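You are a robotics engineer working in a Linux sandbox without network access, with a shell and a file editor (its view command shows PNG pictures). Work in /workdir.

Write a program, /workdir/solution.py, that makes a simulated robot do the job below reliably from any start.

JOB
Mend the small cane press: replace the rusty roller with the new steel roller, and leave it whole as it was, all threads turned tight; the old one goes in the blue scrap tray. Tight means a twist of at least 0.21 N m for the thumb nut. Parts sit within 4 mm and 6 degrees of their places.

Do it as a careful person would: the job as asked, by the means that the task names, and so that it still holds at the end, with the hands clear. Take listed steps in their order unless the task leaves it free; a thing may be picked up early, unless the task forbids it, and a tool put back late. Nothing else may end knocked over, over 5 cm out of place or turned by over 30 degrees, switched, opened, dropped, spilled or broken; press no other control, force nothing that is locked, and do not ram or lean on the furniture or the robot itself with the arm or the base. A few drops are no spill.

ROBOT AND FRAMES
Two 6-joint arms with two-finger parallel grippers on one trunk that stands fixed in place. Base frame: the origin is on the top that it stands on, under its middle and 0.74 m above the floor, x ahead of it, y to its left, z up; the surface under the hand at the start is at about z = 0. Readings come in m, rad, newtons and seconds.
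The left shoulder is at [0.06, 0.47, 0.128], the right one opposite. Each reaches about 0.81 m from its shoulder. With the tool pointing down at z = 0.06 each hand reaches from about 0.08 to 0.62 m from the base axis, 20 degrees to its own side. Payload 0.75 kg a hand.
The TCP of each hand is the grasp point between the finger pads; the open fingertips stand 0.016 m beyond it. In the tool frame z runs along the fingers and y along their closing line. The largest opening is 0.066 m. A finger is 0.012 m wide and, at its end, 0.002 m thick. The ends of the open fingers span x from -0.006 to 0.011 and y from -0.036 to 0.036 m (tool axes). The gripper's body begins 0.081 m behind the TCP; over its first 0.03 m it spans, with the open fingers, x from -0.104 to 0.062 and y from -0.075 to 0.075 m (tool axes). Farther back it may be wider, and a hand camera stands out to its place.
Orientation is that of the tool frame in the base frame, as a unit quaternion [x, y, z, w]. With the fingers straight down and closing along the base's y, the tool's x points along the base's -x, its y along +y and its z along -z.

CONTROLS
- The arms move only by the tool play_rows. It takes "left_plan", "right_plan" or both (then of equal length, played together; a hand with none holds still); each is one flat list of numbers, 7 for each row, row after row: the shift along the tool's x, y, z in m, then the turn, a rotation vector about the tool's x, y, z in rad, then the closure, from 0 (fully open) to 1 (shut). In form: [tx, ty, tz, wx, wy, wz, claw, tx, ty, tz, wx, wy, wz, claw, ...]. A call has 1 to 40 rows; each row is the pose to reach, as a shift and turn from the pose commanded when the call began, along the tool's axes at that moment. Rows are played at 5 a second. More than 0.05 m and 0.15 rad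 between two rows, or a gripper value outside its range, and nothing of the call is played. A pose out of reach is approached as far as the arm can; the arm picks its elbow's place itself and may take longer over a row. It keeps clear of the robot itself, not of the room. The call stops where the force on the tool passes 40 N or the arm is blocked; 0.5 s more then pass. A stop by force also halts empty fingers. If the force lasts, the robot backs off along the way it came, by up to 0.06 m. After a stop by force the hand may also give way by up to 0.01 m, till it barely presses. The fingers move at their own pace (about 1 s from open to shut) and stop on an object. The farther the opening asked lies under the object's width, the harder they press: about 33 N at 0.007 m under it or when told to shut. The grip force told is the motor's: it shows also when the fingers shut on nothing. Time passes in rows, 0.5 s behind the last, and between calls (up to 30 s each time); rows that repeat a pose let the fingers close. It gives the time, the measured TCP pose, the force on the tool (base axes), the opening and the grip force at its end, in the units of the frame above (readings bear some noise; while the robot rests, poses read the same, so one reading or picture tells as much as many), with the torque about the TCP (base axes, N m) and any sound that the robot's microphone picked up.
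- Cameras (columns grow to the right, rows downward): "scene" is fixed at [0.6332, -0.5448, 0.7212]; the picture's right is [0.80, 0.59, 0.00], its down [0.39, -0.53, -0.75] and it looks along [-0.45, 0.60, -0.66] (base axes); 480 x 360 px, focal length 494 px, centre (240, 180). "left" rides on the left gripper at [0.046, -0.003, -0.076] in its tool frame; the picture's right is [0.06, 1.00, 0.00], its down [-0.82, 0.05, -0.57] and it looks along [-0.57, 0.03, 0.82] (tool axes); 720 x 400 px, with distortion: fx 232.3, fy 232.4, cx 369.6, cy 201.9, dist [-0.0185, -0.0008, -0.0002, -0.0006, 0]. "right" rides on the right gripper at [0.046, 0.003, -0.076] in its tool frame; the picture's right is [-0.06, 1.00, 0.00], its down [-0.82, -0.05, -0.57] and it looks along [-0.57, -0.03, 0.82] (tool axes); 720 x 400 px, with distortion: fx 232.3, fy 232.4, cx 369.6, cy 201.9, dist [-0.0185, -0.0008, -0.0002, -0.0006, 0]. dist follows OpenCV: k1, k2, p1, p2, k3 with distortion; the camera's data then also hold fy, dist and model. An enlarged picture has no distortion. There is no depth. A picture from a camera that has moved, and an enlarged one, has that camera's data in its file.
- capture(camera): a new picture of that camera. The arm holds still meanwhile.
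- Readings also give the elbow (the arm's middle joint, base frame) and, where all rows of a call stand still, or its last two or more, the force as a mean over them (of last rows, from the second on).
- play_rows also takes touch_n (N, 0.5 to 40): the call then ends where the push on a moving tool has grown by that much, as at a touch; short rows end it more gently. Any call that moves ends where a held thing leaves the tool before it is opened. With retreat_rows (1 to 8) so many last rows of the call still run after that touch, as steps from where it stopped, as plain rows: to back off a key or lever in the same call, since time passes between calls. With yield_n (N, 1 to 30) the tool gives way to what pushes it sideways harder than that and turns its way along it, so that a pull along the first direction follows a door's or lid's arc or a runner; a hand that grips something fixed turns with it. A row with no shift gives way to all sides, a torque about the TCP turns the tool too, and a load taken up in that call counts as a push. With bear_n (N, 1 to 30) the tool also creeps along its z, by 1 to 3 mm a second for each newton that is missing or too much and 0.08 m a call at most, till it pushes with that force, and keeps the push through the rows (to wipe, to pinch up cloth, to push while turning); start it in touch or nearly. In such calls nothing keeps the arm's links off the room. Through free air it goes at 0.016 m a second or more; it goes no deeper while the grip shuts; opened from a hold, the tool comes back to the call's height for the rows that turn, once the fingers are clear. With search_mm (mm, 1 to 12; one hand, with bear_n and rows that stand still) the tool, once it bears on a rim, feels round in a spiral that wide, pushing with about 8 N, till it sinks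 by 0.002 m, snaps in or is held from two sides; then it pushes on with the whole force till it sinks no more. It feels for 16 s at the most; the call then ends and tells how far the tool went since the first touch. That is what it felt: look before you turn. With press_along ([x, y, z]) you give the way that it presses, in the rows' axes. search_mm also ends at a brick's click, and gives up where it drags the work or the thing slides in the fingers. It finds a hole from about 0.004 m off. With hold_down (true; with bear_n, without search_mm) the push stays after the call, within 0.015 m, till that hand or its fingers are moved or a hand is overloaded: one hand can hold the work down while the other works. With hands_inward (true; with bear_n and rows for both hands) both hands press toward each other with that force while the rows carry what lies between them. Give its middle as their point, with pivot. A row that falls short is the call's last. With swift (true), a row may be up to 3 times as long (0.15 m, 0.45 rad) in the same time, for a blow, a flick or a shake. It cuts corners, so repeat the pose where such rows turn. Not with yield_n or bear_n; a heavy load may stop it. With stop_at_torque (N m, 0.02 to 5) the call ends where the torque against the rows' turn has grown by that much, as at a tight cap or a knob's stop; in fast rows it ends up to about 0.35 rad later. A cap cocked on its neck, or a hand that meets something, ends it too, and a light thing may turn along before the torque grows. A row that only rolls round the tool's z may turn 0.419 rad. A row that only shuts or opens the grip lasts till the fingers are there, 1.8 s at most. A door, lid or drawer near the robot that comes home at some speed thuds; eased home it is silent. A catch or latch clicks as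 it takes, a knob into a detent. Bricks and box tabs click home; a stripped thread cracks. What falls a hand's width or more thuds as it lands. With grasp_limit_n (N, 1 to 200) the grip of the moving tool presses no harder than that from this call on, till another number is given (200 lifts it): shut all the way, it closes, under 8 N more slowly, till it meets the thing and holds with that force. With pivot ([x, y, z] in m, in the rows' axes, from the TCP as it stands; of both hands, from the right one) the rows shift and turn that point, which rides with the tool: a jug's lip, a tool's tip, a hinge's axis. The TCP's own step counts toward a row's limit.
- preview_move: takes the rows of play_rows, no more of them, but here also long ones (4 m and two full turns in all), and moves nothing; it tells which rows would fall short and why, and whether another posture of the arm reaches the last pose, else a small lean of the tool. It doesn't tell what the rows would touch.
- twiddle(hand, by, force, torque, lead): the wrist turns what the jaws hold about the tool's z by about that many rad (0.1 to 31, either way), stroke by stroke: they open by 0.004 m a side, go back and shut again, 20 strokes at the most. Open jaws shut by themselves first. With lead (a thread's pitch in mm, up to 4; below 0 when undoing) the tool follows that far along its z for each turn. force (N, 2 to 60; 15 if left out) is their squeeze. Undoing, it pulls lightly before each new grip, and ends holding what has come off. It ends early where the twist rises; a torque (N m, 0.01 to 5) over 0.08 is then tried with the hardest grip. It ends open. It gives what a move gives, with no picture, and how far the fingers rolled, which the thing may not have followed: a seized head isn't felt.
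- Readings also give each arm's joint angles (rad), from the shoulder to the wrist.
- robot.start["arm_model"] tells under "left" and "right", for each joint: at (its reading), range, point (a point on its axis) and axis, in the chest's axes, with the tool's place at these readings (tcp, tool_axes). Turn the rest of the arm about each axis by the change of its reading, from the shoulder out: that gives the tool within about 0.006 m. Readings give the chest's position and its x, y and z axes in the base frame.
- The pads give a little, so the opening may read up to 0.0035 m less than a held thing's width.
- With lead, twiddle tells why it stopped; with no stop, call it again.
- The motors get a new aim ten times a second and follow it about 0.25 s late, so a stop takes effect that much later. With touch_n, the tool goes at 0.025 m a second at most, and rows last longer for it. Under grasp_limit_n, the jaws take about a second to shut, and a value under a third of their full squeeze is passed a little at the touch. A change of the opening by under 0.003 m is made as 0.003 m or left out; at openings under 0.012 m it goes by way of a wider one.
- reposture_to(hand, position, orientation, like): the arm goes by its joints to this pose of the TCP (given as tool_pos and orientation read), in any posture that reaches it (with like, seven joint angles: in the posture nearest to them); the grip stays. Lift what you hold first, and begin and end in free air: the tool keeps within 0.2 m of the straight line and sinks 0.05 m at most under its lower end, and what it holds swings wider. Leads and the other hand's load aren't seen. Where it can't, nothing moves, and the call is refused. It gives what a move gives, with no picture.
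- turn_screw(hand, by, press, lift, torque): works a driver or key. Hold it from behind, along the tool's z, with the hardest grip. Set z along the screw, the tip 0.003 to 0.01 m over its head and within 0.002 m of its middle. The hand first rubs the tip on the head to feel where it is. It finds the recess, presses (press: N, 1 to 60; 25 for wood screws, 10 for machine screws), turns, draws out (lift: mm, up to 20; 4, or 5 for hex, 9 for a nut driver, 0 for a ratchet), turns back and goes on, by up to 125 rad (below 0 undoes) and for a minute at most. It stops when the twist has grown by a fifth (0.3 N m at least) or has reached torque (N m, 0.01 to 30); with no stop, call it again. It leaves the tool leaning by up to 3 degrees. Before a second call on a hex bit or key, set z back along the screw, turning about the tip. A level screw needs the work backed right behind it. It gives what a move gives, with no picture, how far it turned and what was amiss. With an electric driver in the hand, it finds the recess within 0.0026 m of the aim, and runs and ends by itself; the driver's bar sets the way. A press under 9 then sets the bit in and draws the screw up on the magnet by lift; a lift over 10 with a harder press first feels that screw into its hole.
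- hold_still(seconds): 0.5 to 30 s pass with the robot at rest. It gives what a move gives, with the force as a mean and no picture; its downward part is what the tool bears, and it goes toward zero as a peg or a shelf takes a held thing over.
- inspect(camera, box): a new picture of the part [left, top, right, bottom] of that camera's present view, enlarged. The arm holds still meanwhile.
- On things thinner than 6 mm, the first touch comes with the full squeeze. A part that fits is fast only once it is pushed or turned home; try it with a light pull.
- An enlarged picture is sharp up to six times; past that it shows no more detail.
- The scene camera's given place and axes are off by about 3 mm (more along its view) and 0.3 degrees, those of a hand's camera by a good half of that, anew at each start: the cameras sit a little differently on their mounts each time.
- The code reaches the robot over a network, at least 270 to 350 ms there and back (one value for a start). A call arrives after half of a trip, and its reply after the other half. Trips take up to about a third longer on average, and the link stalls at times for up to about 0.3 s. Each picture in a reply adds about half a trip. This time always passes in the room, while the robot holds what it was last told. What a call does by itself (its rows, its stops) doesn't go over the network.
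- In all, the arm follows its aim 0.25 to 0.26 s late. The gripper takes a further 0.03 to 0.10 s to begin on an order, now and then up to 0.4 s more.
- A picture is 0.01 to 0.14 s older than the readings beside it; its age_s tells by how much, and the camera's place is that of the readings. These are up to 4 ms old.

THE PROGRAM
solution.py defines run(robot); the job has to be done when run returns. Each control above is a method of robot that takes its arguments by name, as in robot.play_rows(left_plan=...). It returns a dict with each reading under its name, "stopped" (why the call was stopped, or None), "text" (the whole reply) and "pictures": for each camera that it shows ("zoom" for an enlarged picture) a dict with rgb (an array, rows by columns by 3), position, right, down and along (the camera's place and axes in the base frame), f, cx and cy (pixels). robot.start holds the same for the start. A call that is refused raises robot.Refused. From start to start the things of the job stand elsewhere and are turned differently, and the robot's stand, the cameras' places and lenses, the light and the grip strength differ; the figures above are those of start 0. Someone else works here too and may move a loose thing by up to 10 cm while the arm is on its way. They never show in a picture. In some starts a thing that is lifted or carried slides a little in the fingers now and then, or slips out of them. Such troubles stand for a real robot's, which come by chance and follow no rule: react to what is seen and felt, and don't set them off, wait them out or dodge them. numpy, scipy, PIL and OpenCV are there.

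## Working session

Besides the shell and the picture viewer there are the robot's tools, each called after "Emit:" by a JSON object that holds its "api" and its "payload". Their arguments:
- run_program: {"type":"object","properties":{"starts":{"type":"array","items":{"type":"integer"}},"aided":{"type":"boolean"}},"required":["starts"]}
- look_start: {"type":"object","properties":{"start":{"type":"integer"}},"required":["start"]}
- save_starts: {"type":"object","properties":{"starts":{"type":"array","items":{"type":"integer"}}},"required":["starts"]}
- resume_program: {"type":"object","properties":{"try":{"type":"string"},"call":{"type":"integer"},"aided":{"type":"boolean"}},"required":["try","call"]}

Start 0 reads:
time_s: 0.0
left_tool_pos: [0.2669, 0.1145, 0.3247]
left_orientation: [0.001, 1.0, 0.005, -0.003]
left_wrist_force: [-0.2, 1.1, -0.3]
left_wrist_torque: [-0.01, -0.01, 0.04]
left_finger_gap: 0.0659
left_finger_force: 0.0
left_joint angles: [1.044, 0.283, 0.0, 0.859, 0.0, 2.012, 1.042]
left_elbow: [0.1309, 0.348, 0.4003]
right_tool_pos: [0.2671, -0.1128, 0.3245]
right_orientation: [-0.001, 1.0, -0.005, -0.003]
right_wrist_force: [-0.1, -1.1, -0.2]
right_wrist_torque: [0.0, -0.02, -0.04]
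right_finger_gap: 0.0659
right_finger_force: 0.1
right_joint angles: [1.045, 0.29, 0.0, 0.848, 0.0, 2.014, 1.044]
right_elbow: [0.132, -0.3472, 0.399]
chest position: [0.0001, 0.0001, 0.1281]
chest axes: [[1.0, -0.0002, 0.0], [0.0002, 1.0, 0.0], [0.0, 0.0, 1.0]]
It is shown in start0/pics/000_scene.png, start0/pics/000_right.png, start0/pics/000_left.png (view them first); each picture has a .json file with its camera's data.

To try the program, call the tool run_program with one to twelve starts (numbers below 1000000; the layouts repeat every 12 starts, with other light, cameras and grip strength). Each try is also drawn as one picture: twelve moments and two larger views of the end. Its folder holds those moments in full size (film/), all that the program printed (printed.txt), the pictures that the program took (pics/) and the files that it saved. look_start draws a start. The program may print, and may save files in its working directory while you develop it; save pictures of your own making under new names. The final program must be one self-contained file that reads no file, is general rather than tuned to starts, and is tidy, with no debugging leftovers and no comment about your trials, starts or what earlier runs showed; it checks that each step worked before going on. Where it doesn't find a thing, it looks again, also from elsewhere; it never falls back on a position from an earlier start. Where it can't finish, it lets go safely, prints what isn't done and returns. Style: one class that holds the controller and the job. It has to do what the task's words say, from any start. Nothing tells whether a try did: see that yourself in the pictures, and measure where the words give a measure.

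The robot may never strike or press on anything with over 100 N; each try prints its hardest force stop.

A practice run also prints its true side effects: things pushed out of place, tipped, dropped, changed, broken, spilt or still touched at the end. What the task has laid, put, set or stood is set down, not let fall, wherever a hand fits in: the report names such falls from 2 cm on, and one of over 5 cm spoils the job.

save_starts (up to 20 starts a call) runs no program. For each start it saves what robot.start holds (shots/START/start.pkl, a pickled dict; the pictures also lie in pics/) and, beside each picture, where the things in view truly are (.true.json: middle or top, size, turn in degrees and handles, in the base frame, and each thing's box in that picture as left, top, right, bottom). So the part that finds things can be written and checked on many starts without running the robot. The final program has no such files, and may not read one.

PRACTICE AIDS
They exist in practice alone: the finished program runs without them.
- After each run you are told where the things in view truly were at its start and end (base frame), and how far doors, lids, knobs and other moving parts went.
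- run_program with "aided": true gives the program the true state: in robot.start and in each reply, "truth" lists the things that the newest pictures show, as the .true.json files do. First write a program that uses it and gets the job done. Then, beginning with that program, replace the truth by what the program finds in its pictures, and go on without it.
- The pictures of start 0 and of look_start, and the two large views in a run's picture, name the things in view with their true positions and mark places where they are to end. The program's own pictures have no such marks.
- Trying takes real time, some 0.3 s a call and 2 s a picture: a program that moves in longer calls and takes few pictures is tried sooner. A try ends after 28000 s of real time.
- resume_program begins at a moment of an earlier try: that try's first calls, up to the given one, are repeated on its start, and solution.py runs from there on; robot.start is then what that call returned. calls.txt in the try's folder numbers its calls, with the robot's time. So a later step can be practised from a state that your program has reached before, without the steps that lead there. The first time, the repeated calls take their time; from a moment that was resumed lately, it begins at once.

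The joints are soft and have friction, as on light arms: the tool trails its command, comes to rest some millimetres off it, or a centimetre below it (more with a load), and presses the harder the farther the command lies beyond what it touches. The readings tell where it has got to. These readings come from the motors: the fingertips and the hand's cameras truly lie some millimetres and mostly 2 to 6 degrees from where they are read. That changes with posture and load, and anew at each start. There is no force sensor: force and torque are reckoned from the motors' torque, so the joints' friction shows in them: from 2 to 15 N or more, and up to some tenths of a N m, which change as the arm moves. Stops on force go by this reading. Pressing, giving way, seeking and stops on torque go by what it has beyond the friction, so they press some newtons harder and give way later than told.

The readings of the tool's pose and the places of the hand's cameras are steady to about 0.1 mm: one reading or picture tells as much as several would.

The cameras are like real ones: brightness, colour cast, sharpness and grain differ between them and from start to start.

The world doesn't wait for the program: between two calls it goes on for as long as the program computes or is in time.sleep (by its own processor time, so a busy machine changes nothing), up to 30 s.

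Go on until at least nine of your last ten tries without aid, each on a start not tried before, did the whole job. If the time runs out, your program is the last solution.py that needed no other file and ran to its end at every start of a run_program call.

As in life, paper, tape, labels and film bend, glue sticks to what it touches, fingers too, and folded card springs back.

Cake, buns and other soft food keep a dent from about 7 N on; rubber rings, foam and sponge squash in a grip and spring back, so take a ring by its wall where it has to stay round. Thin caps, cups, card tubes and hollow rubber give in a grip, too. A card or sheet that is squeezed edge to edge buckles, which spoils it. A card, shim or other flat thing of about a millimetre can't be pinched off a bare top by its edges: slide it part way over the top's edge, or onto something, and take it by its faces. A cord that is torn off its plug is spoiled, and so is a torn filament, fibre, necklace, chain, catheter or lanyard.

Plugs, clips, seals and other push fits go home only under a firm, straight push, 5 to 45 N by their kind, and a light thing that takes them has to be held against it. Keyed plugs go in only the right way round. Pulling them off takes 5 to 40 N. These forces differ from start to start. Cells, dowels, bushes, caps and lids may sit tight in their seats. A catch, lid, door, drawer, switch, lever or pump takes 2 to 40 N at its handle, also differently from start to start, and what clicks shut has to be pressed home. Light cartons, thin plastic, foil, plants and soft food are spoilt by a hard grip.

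```bash
cd /workdir; ls -laR . | head -50; for f in start0/pics/*.json; do echo $f; cat $f; echo; done; nproc; free -g; python3 -V; python3 -c "import cv2, scipy, numpy; print(cv2.__version__, scipy.__version__, numpy.__version__)"
```

```text
.:
total 16
drwxr-xr-x  4 agent agent 4096 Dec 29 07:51 .
drwxr-xr-x 22 root  root  4096 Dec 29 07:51 ..
drwxr-xr-x  2 agent agent 4096 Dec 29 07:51 pics
drwxr-xr-x  3 agent agent 4096 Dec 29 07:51 start0

./pics:
total 8
drwxr-xr-x 2 agent agent 4096 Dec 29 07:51 .
drwxr-xr-x 4 agent agent 4096 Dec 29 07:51 ..

./start0:
total 12
drwxr-xr-x 3 agent agent 4096 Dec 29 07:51 .
drwxr-xr-x 4 agent agent 4096 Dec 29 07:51 ..
drwxr-xr-x 2 agent agent 4096 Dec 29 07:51 pics

./start0/pics:
total 996
drwxr-xr-x 2 agent agent   4096 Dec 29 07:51 .
drwxr-xr-x 3 agent agent   4096 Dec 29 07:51 ..
-rw-r--r-- 1 agent agent    278 Jan  1  1970 000_left.json
-rw-r--r-- 1 agent agent 382712 Jan  1  1970 000_left.png
-rw-r--r-- 1 agent agent    282 Jan  1  1970 000_right.json
-rw-r--r-- 1 agent agent 324358 Jan  1  1970 000_right.png
-rw-r--r-- 1 agent agent    196 Jan  1  1970 000_scene.json
-rw-r--r-- 1 agent agent 286017 Jan  1  1970 000_scene.png
start0/pics/000_left.json
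{"position": [0.2204, 0.1102, 0.4015], "right": [-0.0577, 0.9982, 0.011], "down": [0.8203, 0.0411, 0.5706], "along": [0.5691, 0.0419, -0.8212], "f": 232.3, "cx": 369.6, "cy": 201.9, "fy": 232.4, "dist": [-0.0185, -0.0008, -0.0002, -0.0006, 0], "model": "radial", "age_s": 0.035}
start0/pics/000_right.json
{"position": [0.2212, -0.1093, 0.4004], "right": [0.0588, 0.9983, -0.0094], "down": [0.8207, -0.0429, 0.5697], "along": [0.5683, -0.0412, -0.8218], "f": 232.3, "cx": 369.6, "cy": 201.9, "fy": 232.4, "dist": [-0.0185, -0.0008, -0.0002, -0.0006, 0], "model": "radial", "age_s": 0.054}
start0/pics/000_scene.json
{"position": [0.6332, -0.5448, 0.7212], "right": [0.8042, 0.5944, 0.0], "down": [0.3924, -0.5309, -0.7511], "along": [-0.4465, 0.604, -0.6602], "f": 494.5, "cx": 240.0, "cy": 180.0, "age_s": 0.08}
2
               total        used        free      shared  buff/cache   available
Mem:               3           0           3           0           0           3
Swap:              0           0           0
Python 3.13.15
4.12.0 1.16.1 2.3.5
```

View /workdir/start0/pics/000_scene.png

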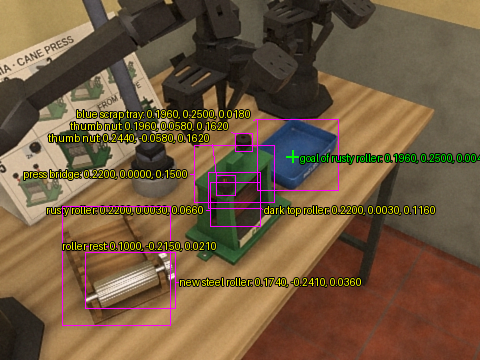

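View /workdir/start0/pics/000_right.png

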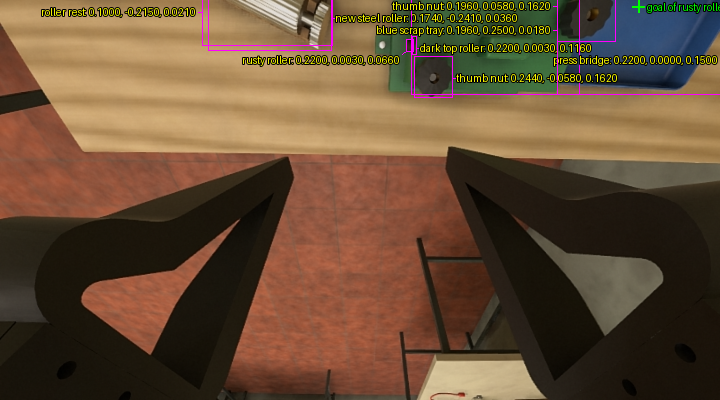

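View /workdir/start0/pics/000_left.png

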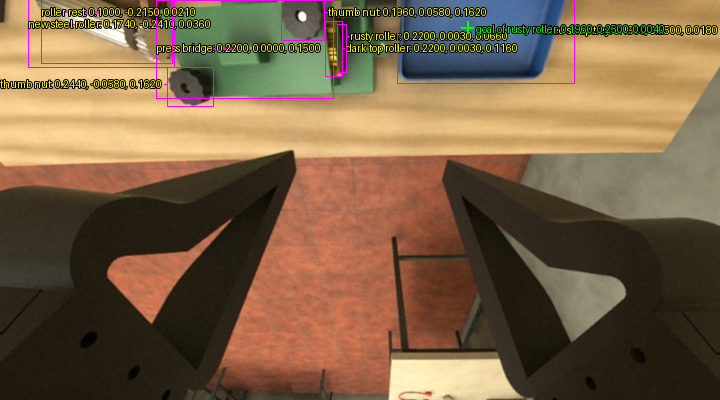

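Emit:
{"api": "save_starts", "payload": {"starts": [0,1,2,3,4,5,6,7,8,9,10,11]}}

```text
shots/0: start.pkl, pics/000_scene.true.json, pics/000_right.true.json, pics/000_left.true.json
shots/1: start.pkl, pics/000_scene.true.json, pics/000_right.true.json, pics/000_left.true.json
shots/2: start.pkl, pics/000_scene.true.json, pics/000_right.true.json, pics/000_left.true.json
shots/3: start.pkl, pics/000_scene.true.json, pics/000_right.true.json, pics/000_left.true.json
shots/4: start.pkl, pics/000_scene.true.json, pics/000_right.true.json, pics/000_left.true.json
shots/5: start.pkl, pics/000_scene.true.json, pics/000_right.true.json, pics/000_left.true.json
shots/6: start.pkl, pics/000_scene.true.json, pics/000_right.true.json, pics/000_left.true.json
shots/7: start.pkl, pics/000_scene.true.json, pics/000_right.true.json, pics/000_left.true.json
shots/8: start.pkl, pics/000_scene.true.json, pics/000_right.true.json, pics/000_left.true.json
shots/9: start.pkl, pics/000_scene.true.json, pics/000_right.true.json, pics/000_left.true.json
shots/10: start.pkl, pics/000_scene.true.json, pics/000_right.true.json, pics/000_left.true.json
shots/11: start.pkl, pics/000_scene.true.json, pics/000_right.true.json, pics/000_left.true.json
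```

Emit:
{"api": "look_start", "payload": {"start": 1}}

```text
time_s: 0.0
left_tool_pos: [0.3004, 0.4697, 0.3258]
left_orientation: [0.0, 1.0, 0.001, -0.004]
left_wrist_force: [-0.7, -0.1, -0.4]
left_wrist_torque: [0.01, -0.06, 0.03]
left_finger_gap: 0.0659
left_finger_force: 0.0
left_joint angles: [0.002, -0.337, 0.0, 1.585, -0.002, 1.901, 0.002]
left_elbow: [0.0168, 0.47, 0.431]
right_tool_pos: [0.2814, -0.2146, 0.3254]
right_orientation: [0.0, 1.0, -0.003, -0.004]
right_wrist_force: [0.1, 0.5, 0.6]
right_wrist_torque: [-0.02, -0.03, 0.0]
right_finger_gap: 0.0659
right_finger_force: 0.1
right_joint angles: [0.855, -0.012, 0.0, 1.257, 0.003, 1.908, 0.853]
right_elbow: [0.097, -0.428, 0.429]
chest position: [-0.0001, 0.0001, 0.1279]
chest axes: [[1.0, -0.0002, 0.0], [0.0002, 1.0, 0.0], [0.0, 0.0, 1.0]]
pictures: runs/002_start1/pics/000_scene.png, runs/002_start1/pics/000_right.png, runs/002_start1/pics/000_left.png
```

```bash
cd /workdir; ls -R shots/0 runs; cat shots/0/pics/000_scene.true.json; echo; python3 -c "
import pickle
s=pickle.load(open('shots/0/start.pkl','rb'))
for k,v in s.items():
    if k=='pictures':
        for c,p in v.items(): print(c,{a:(b.shape if hasattr(b,'shape') and b.ndim>1 else b) for a,b in p.items()})
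    else: print(k,v)
"
python3 -c "
import cv2,numpy as np
ims=[cv2.imread(f'shots/{i}/pics/000_scene.png') for i in range(12)]
cv2.imwrite('pics/all_a.png',np.vstack([np.hstack(ims[i:i+3]) for i in (0,3,6,9)]))
"
```

```text
runs:
002_start1

runs/002_start1:
pics

runs/002_start1/pics:
000_left.json
000_left.png
000_right.json
000_right.png
000_scene.json
000_scene.png

shots/0:
pics
start.pkl

shots/0/pics:
000_left.json
000_left.png
000_left.true.json
000_right.json
000_right.png
000_right.true.json
000_scene.json
000_scene.png
000_scene.true.json
{"time_s": 0.0, "things": [{"name": "new steel roller", "centre": [0.174, -0.241, 0.036], "size": [0.149, 0.047, 0.047], "yaw": 66.0, "tilt": 0, "foot_top_z": [0.013, 0.06], "box": [85, 252, 175, 308]}, {"name": "dark top roller", "centre": [0.22, 0.003, 0.116], "size": [0.149, 0.047, 0.047], "yaw": 90.0, "tilt": 0, "foot_top_z": [0.092, 0.139], "box": [208, 172, 260, 208]}, {"name": "press bridge", "centre": [0.22, 0.0, 0.15], "size": [0.144, 0.072, 0.052], "yaw": 90.0, "tilt": 0, "foot_top_z": [0.124, 0.176], "box": [194, 145, 274, 202]}, {"name": "thumb nut", "centre": [0.244, -0.058, 0.162], "size": [0.031, 0.031, 0.024], "yaw": 90.0, "tilt": 0, "foot_top_z": [0.15, 0.174], "box": [216, 175, 235, 195]}, {"name": "thumb nut", "centre": [0.196, 0.058, 0.162], "size": [0.031, 0.031, 0.024], "yaw": 90.0, "tilt": 0, "foot_top_z": [0.15, 0.174], "box": [235, 133, 252, 151]}, {"name": "rusty roller", "centre": [0.22, 0.003, 0.066], "size": [0.149, 0.047, 0.047], "yaw": 90.0, "tilt": 0, "foot_top_z": [0.043, 0.09], "box": [210, 182, 260, 226]}, {"name": "blue scrap tray inside", "top": [0.196, 0.25, 0.004], "size": [0.188, 0.118], "yaw": 90.0}, {"name": "blue scrap tray", "centre": [0.196, 0.25, 0.018], "size": [0.2, 0.13, 0.035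], "yaw": 90.0, "tilt": 0, "foot_top_z": [0.0, 0.035], "box": [257, 119, 338, 190]}, {"name": "roller rest", "centre": [0.1, -0.215, 0.021], "size": [0.136, 0.21, 0.041], "yaw": 66.0, "tilt": 0, "foot_top_z": [0.0, 0.041], "box": [62, 206, 170, 325]}]}
stopped None
text time_s: 0.0
left_tool_pos: [0.2669, 0.1145, 0.3247]
left_orientation: [0.001, 1.0, 0.005, -0.003]
left_wrist_force: [-0.2, 1.1, -0.3]
left_wrist_torque: [-0.01, -0.01, 0.04]
left_finger_gap: 0.0659
left_finger_force: 0.0
left_joint angles: [1.044, 0.283, 0.0, 0.859, 0.0, 2.012, 1.042]
left_elbow: [0.1309, 0.348, 0.4003]
right_tool_pos: [0.2671, -0.1128, 0.3245]
right_orientation: [-0.001, 1.0, -0.005, -0.003]
right_wrist_force: [-0.1, -1.1, -0.2]
right_wrist_torque: [0.0, -0.02, -0.04]
right_finger_gap: 0.0659
right_finger_force: 0.1
right_joint angles: [1.045, 0.29, 0.0, 0.848, 0.0, 2.014, 1.044]
right_elbow: [0.132, -0.3472, 0.399]
chest position: [0.0001, 0.0001, 0.1281]
chest axes: [[1.0, -0.0002, 0.0], [0.0002, 1.0, 0.0], [0.0, 0.0, 1.0]]
time_s 0.0
left_tool_pos [0.2669, 0.1145, 0.3247]
left_orientation [0.001, 1.0, 0.005, -0.003]
left_wrist_force [-0.2, 1.1, -0.3]
left_wrist_torque [-0.01, -0.01, 0.04]
left_finger_gap 0.0659
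left_finger_force 0.0
left_joint angles [1.044, 0.283, 0.0, 0.859, 0.0, 2.012, 1.042]
left_elbow [0.1309, 0.348, 0.4003]
right_tool_pos [0.2671, -0.1128, 0.3245]
right_orientation [-0.001, 1.0, -0.005, -0.003]
right_wrist_force [-0.1, -1.1, -0.2]
right_wrist_torque [0.0, -0.02, -0.04]
right_finger_gap 0.0659
right_finger_force 0.1
right_joint angles [1.045, 0.29, 0.0, 0.848, 0.0, 2.014, 1.044]
right_elbow [0.132, -0.3472, 0.399]
chest position [0.0001, 0.0001, 0.1281]
chest axes [[1.0, -0.0002, 0.0], [0.0002, 1.0, 0.0], [0.0, 0.0, 1.0]]
scene {'position': array([ 0.6332, -0.5448,  0.7212]), 'right': array([0.8042, 0.5944, 0.    ]), 'down': array([ 0.3924, -0.5309, -0.7511]), 'along': array([-0.4465,  0.604 , -0.6602]), 'f': 494.5, 'cx': 240.0, 'cy': 180.0, 'age_s': 0.08, 'rgb': (360, 480, 3)}
right {'position': array([ 0.2212, -0.1093,  0.4004]), 'right': array([ 0.0588,  0.9983, -0.0094]), 'down': array([ 0.8207, -0.0429,  0.5697]), 'along': array([ 0.5683, -0.0412, -0.8218]), 'f': 232.3, 'cx': 369.6, 'cy': 201.9, 'fy': 232.4, 'dist': array([-0.0185, -0.0008, -0.0002, -0.0006,  0.    ]), 'model': 'radial', 'age_s': 0.054, 'rgb': (400, 720, 3)}
left {'position': array([0.2204, 0.1102, 0.4015]), 'right': array([-0.0577,  0.9982,  0.011 ]), 'down': array([0.8203, 0.0411, 0.5706]), 'along': array([ 0.5691,  0.0419, -0.8212]), 'f': 232.3, 'cx': 369.6, 'cy': 201.9, 'fy': 232.4, 'dist': array([-0.0185, -0.0008, -0.0002, -0.0006,  0.    ]), 'model': 'radial', 'age_s': 0.035, 'rgb': (400, 720, 3)}
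arm_model {'left': {'at': [1.04423, 0.28205, 0.00017, 0.8594, 0.00017, 2.01184, 1.04214], 'range': [[-3.05433, 3.05433], [-1.81514, 1.22173], [0.0, 0.0], [0.03491, 3.10669], [-3.05433, 3.05433], [-1.8326, 2.19911], [-3.05433, 3.05433]], 'point': [[0.06, 0.47, -0.048], [0.06, 0.47, 0.0], [0.06, 0.47, 0.0], [0.1307, 0.3484, 0.2716], [0.2221, 0.1911, 0.3548], [0.2678, 0.1125, 0.3965], [0.2672, 0.1136, 0.2917]], 'axis': [[0.0, 0.0, -1.0], [0.8645, 0.5026, 0.0], [0.0, 0.0, 0.0], [0.8645, 0.5026, 0.0], [-0.457, 0.7861, -0.4162], [0.8646, 0.5025, -0.0002], [0.006, -0.0101, 0.9999]], 'slides': [False, False, False, False, False, False, False], 'tcp': [0.2667, 0.1145, 0.1967], 'tool_axes': [[-1.0, 0.0013, 0.0052], [0.0013, 0.9999, 0.0101], [-0.0052, 0.0101, -0.9999]]}, 'right': {'at': [1.0451, 0.28938, 0.0, 0.8491, 0.00087, 2.01481, 1.04283], 'range': [[-3.05433, 3.05433], [-1.81514, 1.22173], [0.0, 0.0], [0.03491, 3.10669], [-3.05433, 3.05433], [-1.8326, 2.19911], [-3.05433, 3.05433]], 'point': [[0.06, -0.47, -0.048], [0.06, -0.47, 0.0], [0.06, -0.47, 0.0], [0.1316, -0.3466, 0.2706], [0.2227, -0.1895, 0.3543], [0.2683, -0.1109, 0.3962], [0.2676, -0.112, 0.2915]], 'axis': [[0.0, 0.0, 1.0], [-0.865, 0.5018, 0.0], [0.0, 0.0, 0.0], [-0.865, 0.5018, 0.0], [0.4556, 0.7854, 0.4189], [-0.8652, 0.5015, 0.0008], [-0.0066, -0.0098, -0.9999]], 'slides': [False, False, False, False, False, False, False], 'tcp': [0.267, -0.1129, 0.1965], 'tool_axes': [[-1.0, -0.0018, 0.0058], [-0.0018, 1.0, -0.0098], [-0.0058, -0.0098, -0.9999]]}}
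```

View /workdir/pics/all_a.png

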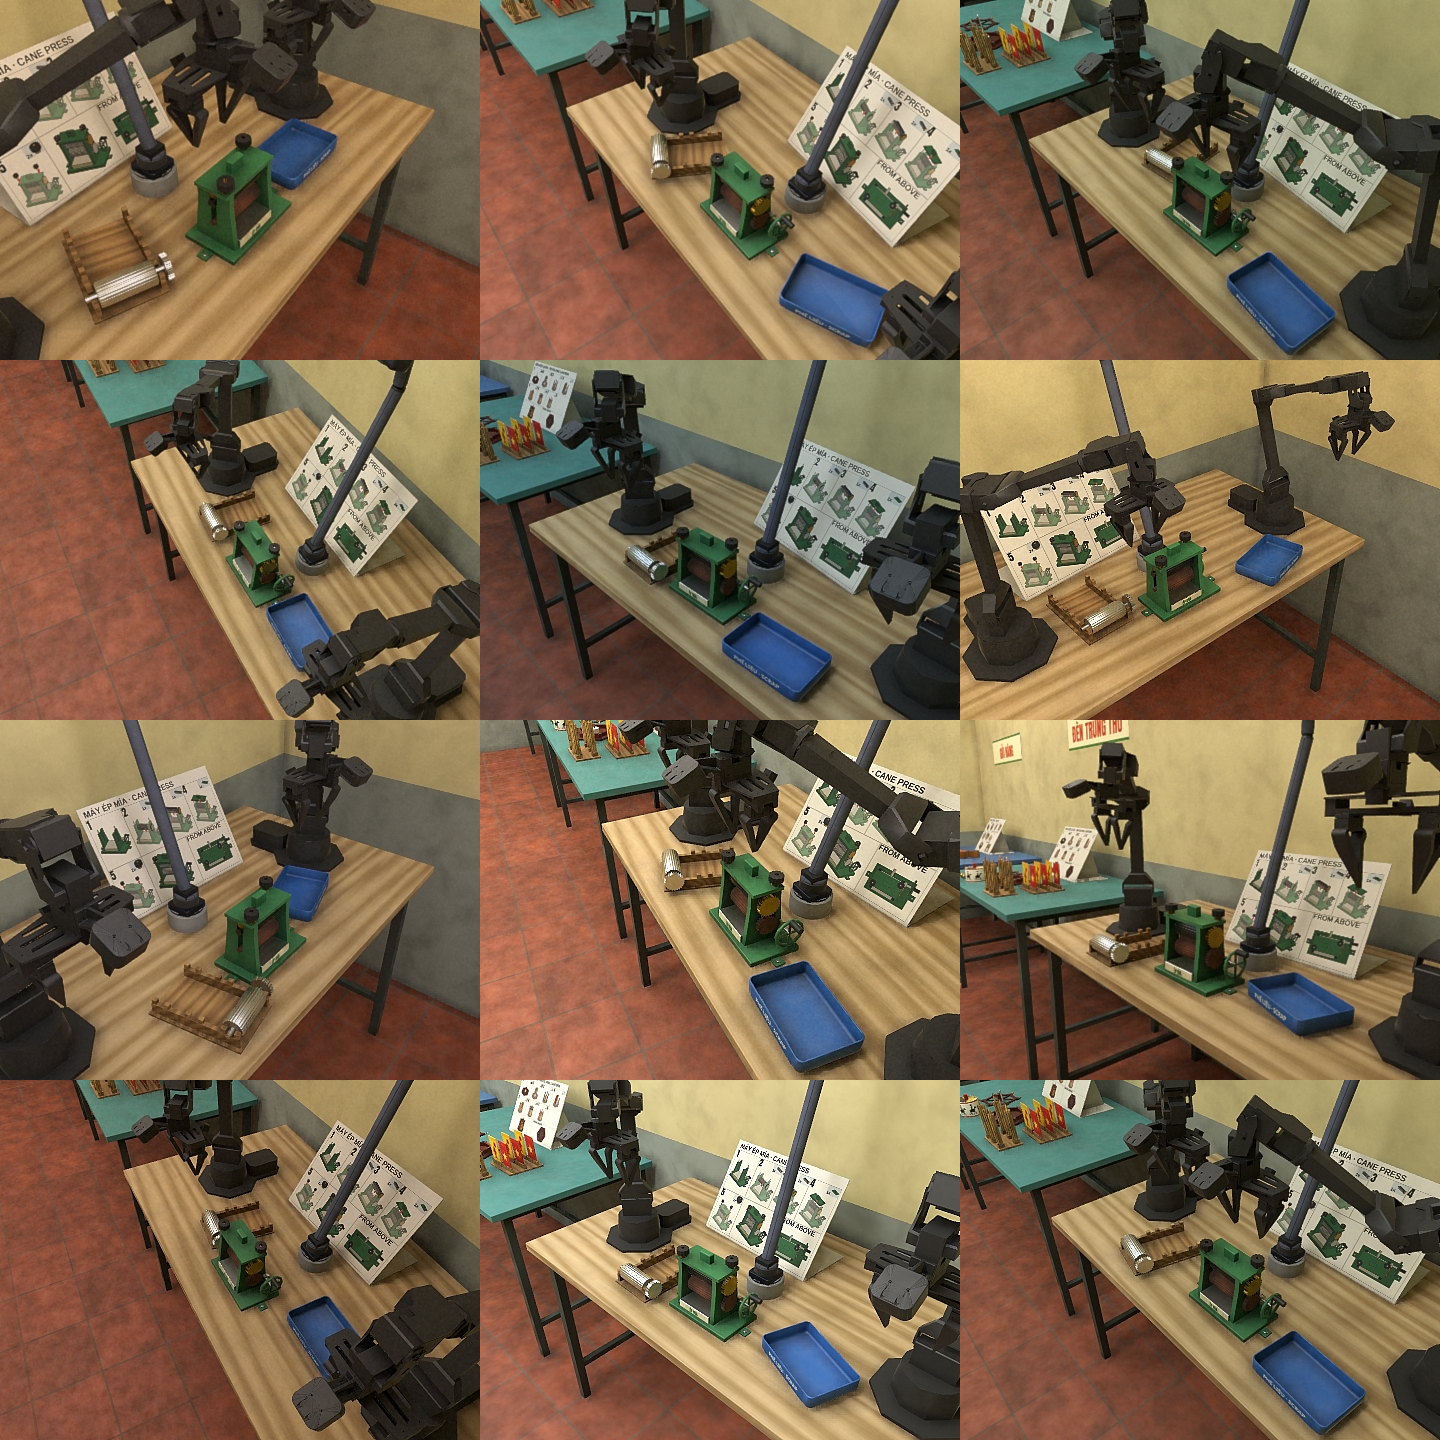

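```bash
cd /workdir; python3 -c "
import pickle,json
for i in range(12):
    s=pickle.load(open(f'shots/{i}/start.pkl','rb'))
    print('---',i,s['left_tool_pos'],s['right_tool_pos'],s['chest position'] if 'chest position' in s else '', s['pictures']['scene']['position'], s['pictures']['scene']['f'], s['arm_model']['left']['point'][1], s['pictures']['left']['f'])
    for t in json.load(open(f'shots/{i}/pics/000_scene.true.json'))['things']:
        print('  ',t['name'],t.get('centre',t.get('top')),t['size'],t['yaw'],t.get('tilt'))
"

```

```text
--- 0 [0.2669, 0.1145, 0.3247] [0.2671, -0.1128, 0.3245] [0.0001, 0.0001, 0.1281] [ 0.6332 -0.5448  0.7212] 494.5 [0.06, 0.47, 0.0] 232.3
   new steel roller [0.174, -0.241, 0.036] [0.149, 0.047, 0.047] 66.0 0
   dark top roller [0.22, 0.003, 0.116] [0.149, 0.047, 0.047] 90.0 0
   press bridge [0.22, 0.0, 0.15] [0.144, 0.072, 0.052] 90.0 0
   thumb nut [0.244, -0.058, 0.162] [0.031, 0.031, 0.024] 90.0 0
   thumb nut [0.196, 0.058, 0.162] [0.031, 0.031, 0.024] 90.0 0
   rusty roller [0.22, 0.003, 0.066] [0.149, 0.047, 0.047] 90.0 0
   blue scrap tray inside [0.196, 0.25, 0.004] [0.188, 0.118] 90.0 None
   blue scrap tray [0.196, 0.25, 0.018] [0.2, 0.13, 0.035] 90.0 0
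   roller rest [0.1, -0.215, 0.021] [0.136, 0.21, 0.041] 66.0 0
--- 1 [0.3004, 0.4697, 0.3258] [0.2814, -0.2146, 0.3254] [-0.0001, 0.0001, 0.1279] [0.636  0.5042 0.9054] 470.2 [0.06, 0.47, 0.0] 232.3
   new steel roller [0.227, -0.327, 0.036] [0.149, 0.047, 0.047] 62.0 0
   dark top roller [0.17, -0.047, 0.116] [0.149, 0.047, 0.047] 90.0 0
   press bridge [0.17, -0.05, 0.15] [0.144, 0.072, 0.052] 90.0 0
   thumb nut [0.194, -0.108, 0.162] [0.031, 0.031, 0.024] 90.0 0
   thumb nut [0.146, 0.008, 0.162] [0.031, 0.031, 0.024] 90.0 0
   rusty roller [0.17, -0.047, 0.066] [0.149, 0.047, 0.047] 90.0 0
   blue scrap tray inside [0.15, 0.248, 0.004] [0.188, 0.118] 114.0 None
   roller rest [0.155, -0.295, 0.021] [0.136, 0.21, 0.041] 62.0 0
   blue scrap tray [0.15, 0.248, 0.018] [0.2, 0.13, 0.035] 114.0 0
--- 2 [0.2577, 0.1335, 0.3247] [0.2742, -0.0967, 0.3243] [-0.0, -0.0001, 0.128] [0.6768 0.5308 0.756 ] 403.4 [0.06, 0.47, 0.0] 232.3
   new steel roller [0.112, -0.22, 0.036] [0.149, 0.047, 0.047] 96.0 0
   dark top roller [0.17, 0.003, 0.116] [0.149, 0.047, 0.047] 90.0 0
   press bridge [0.17, 0.0, 0.15] [0.144, 0.072, 0.052] 90.0 0
   thumb nut [0.194, -0.058, 0.162] [0.031, 0.031, 0.024] 90.0 0
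   thumb nut [0.146, 0.058, 0.162] [0.031, 0.031, 0.024] 90.0 0
   rusty roller [0.17, 0.003, 0.066] [0.149, 0.047, 0.047] 90.0 0
   blue scrap tray inside [0.22, 0.292, 0.004] [0.188, 0.118] 83.0 None
   blue scrap tray [0.22, 0.292, 0.018] [0.2, 0.13, 0.035] 83.0 0
   roller rest [0.035, -0.234, 0.021] [0.136, 0.21, 0.041] 96.0 0
--- 3 [0.3001, 0.4701, 0.3265] [0.2722, -0.2268, 0.3253] [0.0001, 0.0001, 0.1279] [0.6122 0.7095 1.225 ] 494.5 [0.06, 0.47, 0.0] 232.3
   new steel roller [0.206, -0.275, 0.036] [0.149, 0.047, 0.047] 87.0 0
   dark top roller [0.17, -0.047, 0.116] [0.149, 0.047, 0.047] 90.0 0
   press bridge [0.17, -0.05, 0.15] [0.144, 0.072, 0.052] 90.0 0
   thumb nut [0.194, -0.108, 0.162] [0.031, 0.031, 0.024] 90.0 0
   thumb nut [0.146, 0.008, 0.162] [0.031, 0.031, 0.024] 90.0 0
   rusty roller [0.17, -0.047, 0.066] [0.149, 0.047, 0.047] 90.0 0
   blue scrap tray inside [0.156, 0.195, 0.004] [0.188, 0.118] 88.0 None
   roller rest [0.127, -0.276, 0.021] [0.136, 0.21, 0.041] 87.0 0
   blue scrap tray [0.156, 0.195, 0.018] [0.2, 0.13, 0.035] 88.0 0
--- 4 [0.3005, 0.4696, 0.326] [0.3083, -0.1737, 0.3248] [0.0, -0.0001, 0.1282] [0.7699 0.5878 0.7222] 438.4 [0.06, 0.47, 0.0] 232.3
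   new steel roller [0.225, -0.237, 0.036] [0.149, 0.047, 0.047] 86.0 0
   dark top roller [0.17, -0.047, 0.116] [0.149, 0.047, 0.047] 90.0 0
   press bridge [0.17, -0.05, 0.15] [0.144, 0.072, 0.052] 90.0 0
   thumb nut [0.194, -0.108, 0.162] [0.031, 0.031, 0.024] 90.0 0
   thumb nut [0.146, 0.008, 0.162] [0.031, 0.031, 0.024] 90.0 0
   rusty roller [0.17, -0.047, 0.066] [0.149, 0.047, 0.047] 90.0 0
   blue scrap tray inside [0.223, 0.211, 0.004] [0.188, 0.118] 92.0 None
   roller rest [0.146, -0.237, 0.021] [0.136, 0.21, 0.041] 86.0 0
   blue scrap tray [0.223, 0.211, 0.018] [0.2, 0.13, 0.035] 92.0 0
--- 5 [0.3004, 0.4698, 0.326] [0.2859, -0.2104, 0.325] [-0.0, 0.0002, 0.1279] [ 1.014  -0.6842  0.8795] 494.5 [0.06, 0.47, 0.0] 232.3
   new steel roller [0.144, -0.251, 0.036] [0.149, 0.047, 0.047] 93.0 0
   dark top roller [0.17, -0.047, 0.116] [0.149, 0.047, 0.047] 90.0 0
   press bridge [0.17, -0.05, 0.15] [0.144, 0.072, 0.052] 90.0 0
   thumb nut [0.194, -0.108, 0.162] [0.031, 0.031, 0.024] 90.0 0
   thumb nut [0.146, 0.008, 0.162] [0.031, 0.031, 0.024] 90.0 0
   rusty roller [0.17, -0.047, 0.066] [0.149, 0.047, 0.047] 90.0 0
   blue scrap tray inside [0.229, 0.263, 0.004] [0.188, 0.118] 105.0 None
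   blue scrap tray [0.229, 0.263, 0.018] [0.2, 0.13, 0.035] 105.0 0
   roller rest [0.067, -0.261, 0.021] [0.136, 0.21, 0.041] 93.0 0
--- 6 [0.271, 0.1053, 0.3239] [0.3001, -0.4703, 0.3266] [0.0002, -0.0001, 0.1281] [ 0.7239 -0.6924  0.7499] 494.5 [0.06, 0.47, 0.0] 232.3
   new steel roller [0.319, -0.171, 0.036] [0.149, 0.047, 0.047] 101.0 0
   dark top roller [0.22, 0.004, 0.116] [0.149, 0.047, 0.047] 90.0 0
   press bridge [0.22, 0.0, 0.15] [0.144, 0.072, 0.052] 90.0 0
   thumb nut [0.244, -0.058, 0.162] [0.031, 0.031, 0.024] 90.0 0
   thumb nut [0.196, 0.058, 0.162] [0.031, 0.031, 0.024] 90.0 0
   rusty roller [0.22, 0.004, 0.066] [0.149, 0.047, 0.047] 90.0 0
   blue scrap tray inside [0.158, 0.259, 0.004] [0.188, 0.118] 107.0 None
   blue scrap tray [0.158, 0.259, 0.018] [0.2, 0.13, 0.035] 107.0 0
   roller rest [0.244, -0.191, 0.021] [0.136, 0.21, 0.041] 101.0 0
--- 7 [0.2653, 0.1169, 0.3245] [0.2707, -0.1045, 0.3241] [-0.0, -0.0, 0.1281] [0.5737 0.6618 0.6689] 447.1 [0.06, 0.47, 0.0] 232.3
   new steel roller [0.25, -0.265, 0.036] [0.149, 0.047, 0.047] 74.0 0
   dark top roller [0.17, 0.003, 0.116] [0.149, 0.047, 0.047] 90.0 0
   press bridge [0.17, 0.0, 0.15] [0.144, 0.072, 0.052] 90.0 0
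   thumb nut [0.194, -0.058, 0.162] [0.031, 0.031, 0.024] 90.0 0
   thumb nut [0.146, 0.058, 0.162] [0.031, 0.031, 0.024] 90.0 0
   rusty roller [0.17, 0.003, 0.066] [0.149, 0.047, 0.047] 90.0 0
   blue scrap tray inside [0.209, 0.265, 0.004] [0.188, 0.118] 85.0 None
   blue scrap tray [0.209, 0.265, 0.018] [0.2, 0.13, 0.035] 85.0 0
   roller rest [0.174, -0.248, 0.021] [0.136, 0.21, 0.041] 74.0 0
--- 8 [0.3004, 0.4697, 0.3262] [0.2907, -0.2015, 0.3249] [-0.0, -0.0001, 0.1281] [0.8071 0.724  0.4152] 439.3 [0.06, 0.47, 0.0] 232.3
   new steel roller [0.276, -0.288, 0.036] [0.149, 0.047, 0.047] 89.0 0
   dark top roller [0.17, -0.047, 0.116] [0.149, 0.047, 0.047] 90.0 0
   press bridge [0.17, -0.05, 0.15] [0.144, 0.072, 0.052] 90.0 0
   thumb nut [0.194, -0.108, 0.162] [0.031, 0.031, 0.024] 90.0 0
   thumb nut [0.146, 0.008, 0.162] [0.031, 0.031, 0.024] 90.0 0
   rusty roller [0.17, -0.047, 0.066] [0.149, 0.047, 0.047] 90.0 0
   blue scrap tray inside [0.119, 0.22, 0.004] [0.188, 0.118] 72.0 None
   roller rest [0.198, -0.293, 0.021] [0.136, 0.21, 0.041] 89.0 0
   blue scrap tray [0.119, 0.22, 0.018] [0.2, 0.13, 0.035] 72.0 0
--- 9 [0.3004, 0.4697, 0.3257] [0.2971, -0.193, 0.325] [0.0001, 0.0001, 0.128] [0.5443 0.5775 0.8953] 388.0 [0.06, 0.47, 0.0] 232.3
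   new steel roller [0.222, -0.238, 0.036] [0.149, 0.047, 0.047] 83.0 0
   dark top roller [0.22, -0.047, 0.116] [0.149, 0.047, 0.047] 90.0 0
   press bridge [0.22, -0.05, 0.15] [0.144, 0.072, 0.052] 90.0 0
   thumb nut [0.244, -0.108, 0.162] [0.031, 0.031, 0.024] 90.0 0
   thumb nut [0.196, 0.008, 0.162] [0.031, 0.031, 0.024] 90.0 0
   rusty roller [0.22, -0.047, 0.066] [0.149, 0.047, 0.047] 90.0 0
   roller rest [0.144, -0.234, 0.021] [0.136, 0.21, 0.041] 83.0 0
   blue scrap tray [0.122, 0.238, 0.018] [0.2, 0.13, 0.035] 89.0 0
--- 10 [0.3007, 0.47, 0.3448] [0.2765, -0.2221, 0.3471] [0.0001, 0.0001, 0.128] [0.805  0.5986 0.7624] 457.2 [0.06, 0.47, 0.0] 232.3
   new steel roller [0.238, -0.248, 0.036] [0.149, 0.047, 0.047] 89.0 0
   dark top roller [0.17, -0.047, 0.116] [0.149, 0.047, 0.047] 90.0 0
   press bridge [0.17, -0.05, 0.15] [0.144, 0.072, 0.052] 90.0 0
   thumb nut [0.194, -0.108, 0.162] [0.031, 0.031, 0.024] 90.0 0
   thumb nut [0.146, 0.008, 0.162] [0.031, 0.031, 0.024] 90.0 0
   rusty roller [0.17, -0.047, 0.066] [0.149, 0.047, 0.047] 90.0 0
   blue scrap tray inside [0.157, 0.248, 0.004] [0.188, 0.118] 68.0 None
   roller rest [0.16, -0.251, 0.021] [0.136, 0.21, 0.041] 89.0 0
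   blue scrap tray [0.157, 0.248, 0.018] [0.2, 0.13, 0.035] 68.0 0
--- 11 [0.277, 0.0878, 0.3239] [0.2686, -0.11, 0.3244] [0.0001, 0.0001, 0.128] [0.7463 0.503  0.7567] 413.1 [0.06, 0.47, 0.0] 232.3
   new steel roller [0.3, -0.291, 0.036] [0.149, 0.047, 0.047] 77.0 0
   dark top roller [0.22, 0.004, 0.116] [0.149, 0.047, 0.047] 90.0 0
   press bridge [0.22, 0.0, 0.15] [0.144, 0.072, 0.052] 90.0 0
   thumb nut [0.244, -0.058, 0.162] [0.031, 0.031, 0.024] 90.0 0
   thumb nut [0.196, 0.058, 0.162] [0.031, 0.031, 0.024] 90.0 0
   rusty roller [0.22, 0.004, 0.066] [0.149, 0.047, 0.047] 90.0 0
   blue scrap tray inside [0.257, 0.271, 0.004] [0.188, 0.118] 86.0 None
   roller rest [0.223, -0.278, 0.021] [0.136, 0.21, 0.041] 77.0 0
   blue scrap tray [0.257, 0.271, 0.018] [0.2, 0.13, 0.035] 86.0 0
```

```bash
cd /workdir; cat > solution.py <<'EOF'
import numpy as np, cv2, pickle
def run(robot):
    s=robot.start
    print([k for k in s])
    print([m for m in dir(robot) if not m.startswith('_')])
    p=s['pictures']['scene']
    def proj(P):
        d=np.array(P)-p['position']
        return p['cx']+p['f']*d@p['right']/(d@p['along']), p['cy']+p['f']*d@p['down']/(d@p['along'])
    T={t['name']:t for t in s['truth']} if isinstance(s['truth'],list) else s['truth']
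    print(s['truth'])
    for name,P,w in (('press',np.array(T['press bridge']['centre'])-[0,0,.06],70),('rest',T['roller rest']['centre'],70),('board1',[-0.17,-0.1,0.15],60),('board2',[-0.17,0.08,0.15],60)):
        u,v=proj(P)
        box=[int(max(0,u-w*4/3)),int(max(0,v-w)),int(min(480,u+w*4/3)),int(min(360,v+w))]
        r=robot.inspect(camera='scene',box=box)
        z=r['pictures']['zoom']
        print(name,box,z['rgb'].shape,{k:v for k,v in z.items() if k!='rgb'})
    print(r['text'])
EOF
```

```text
(no output)
```

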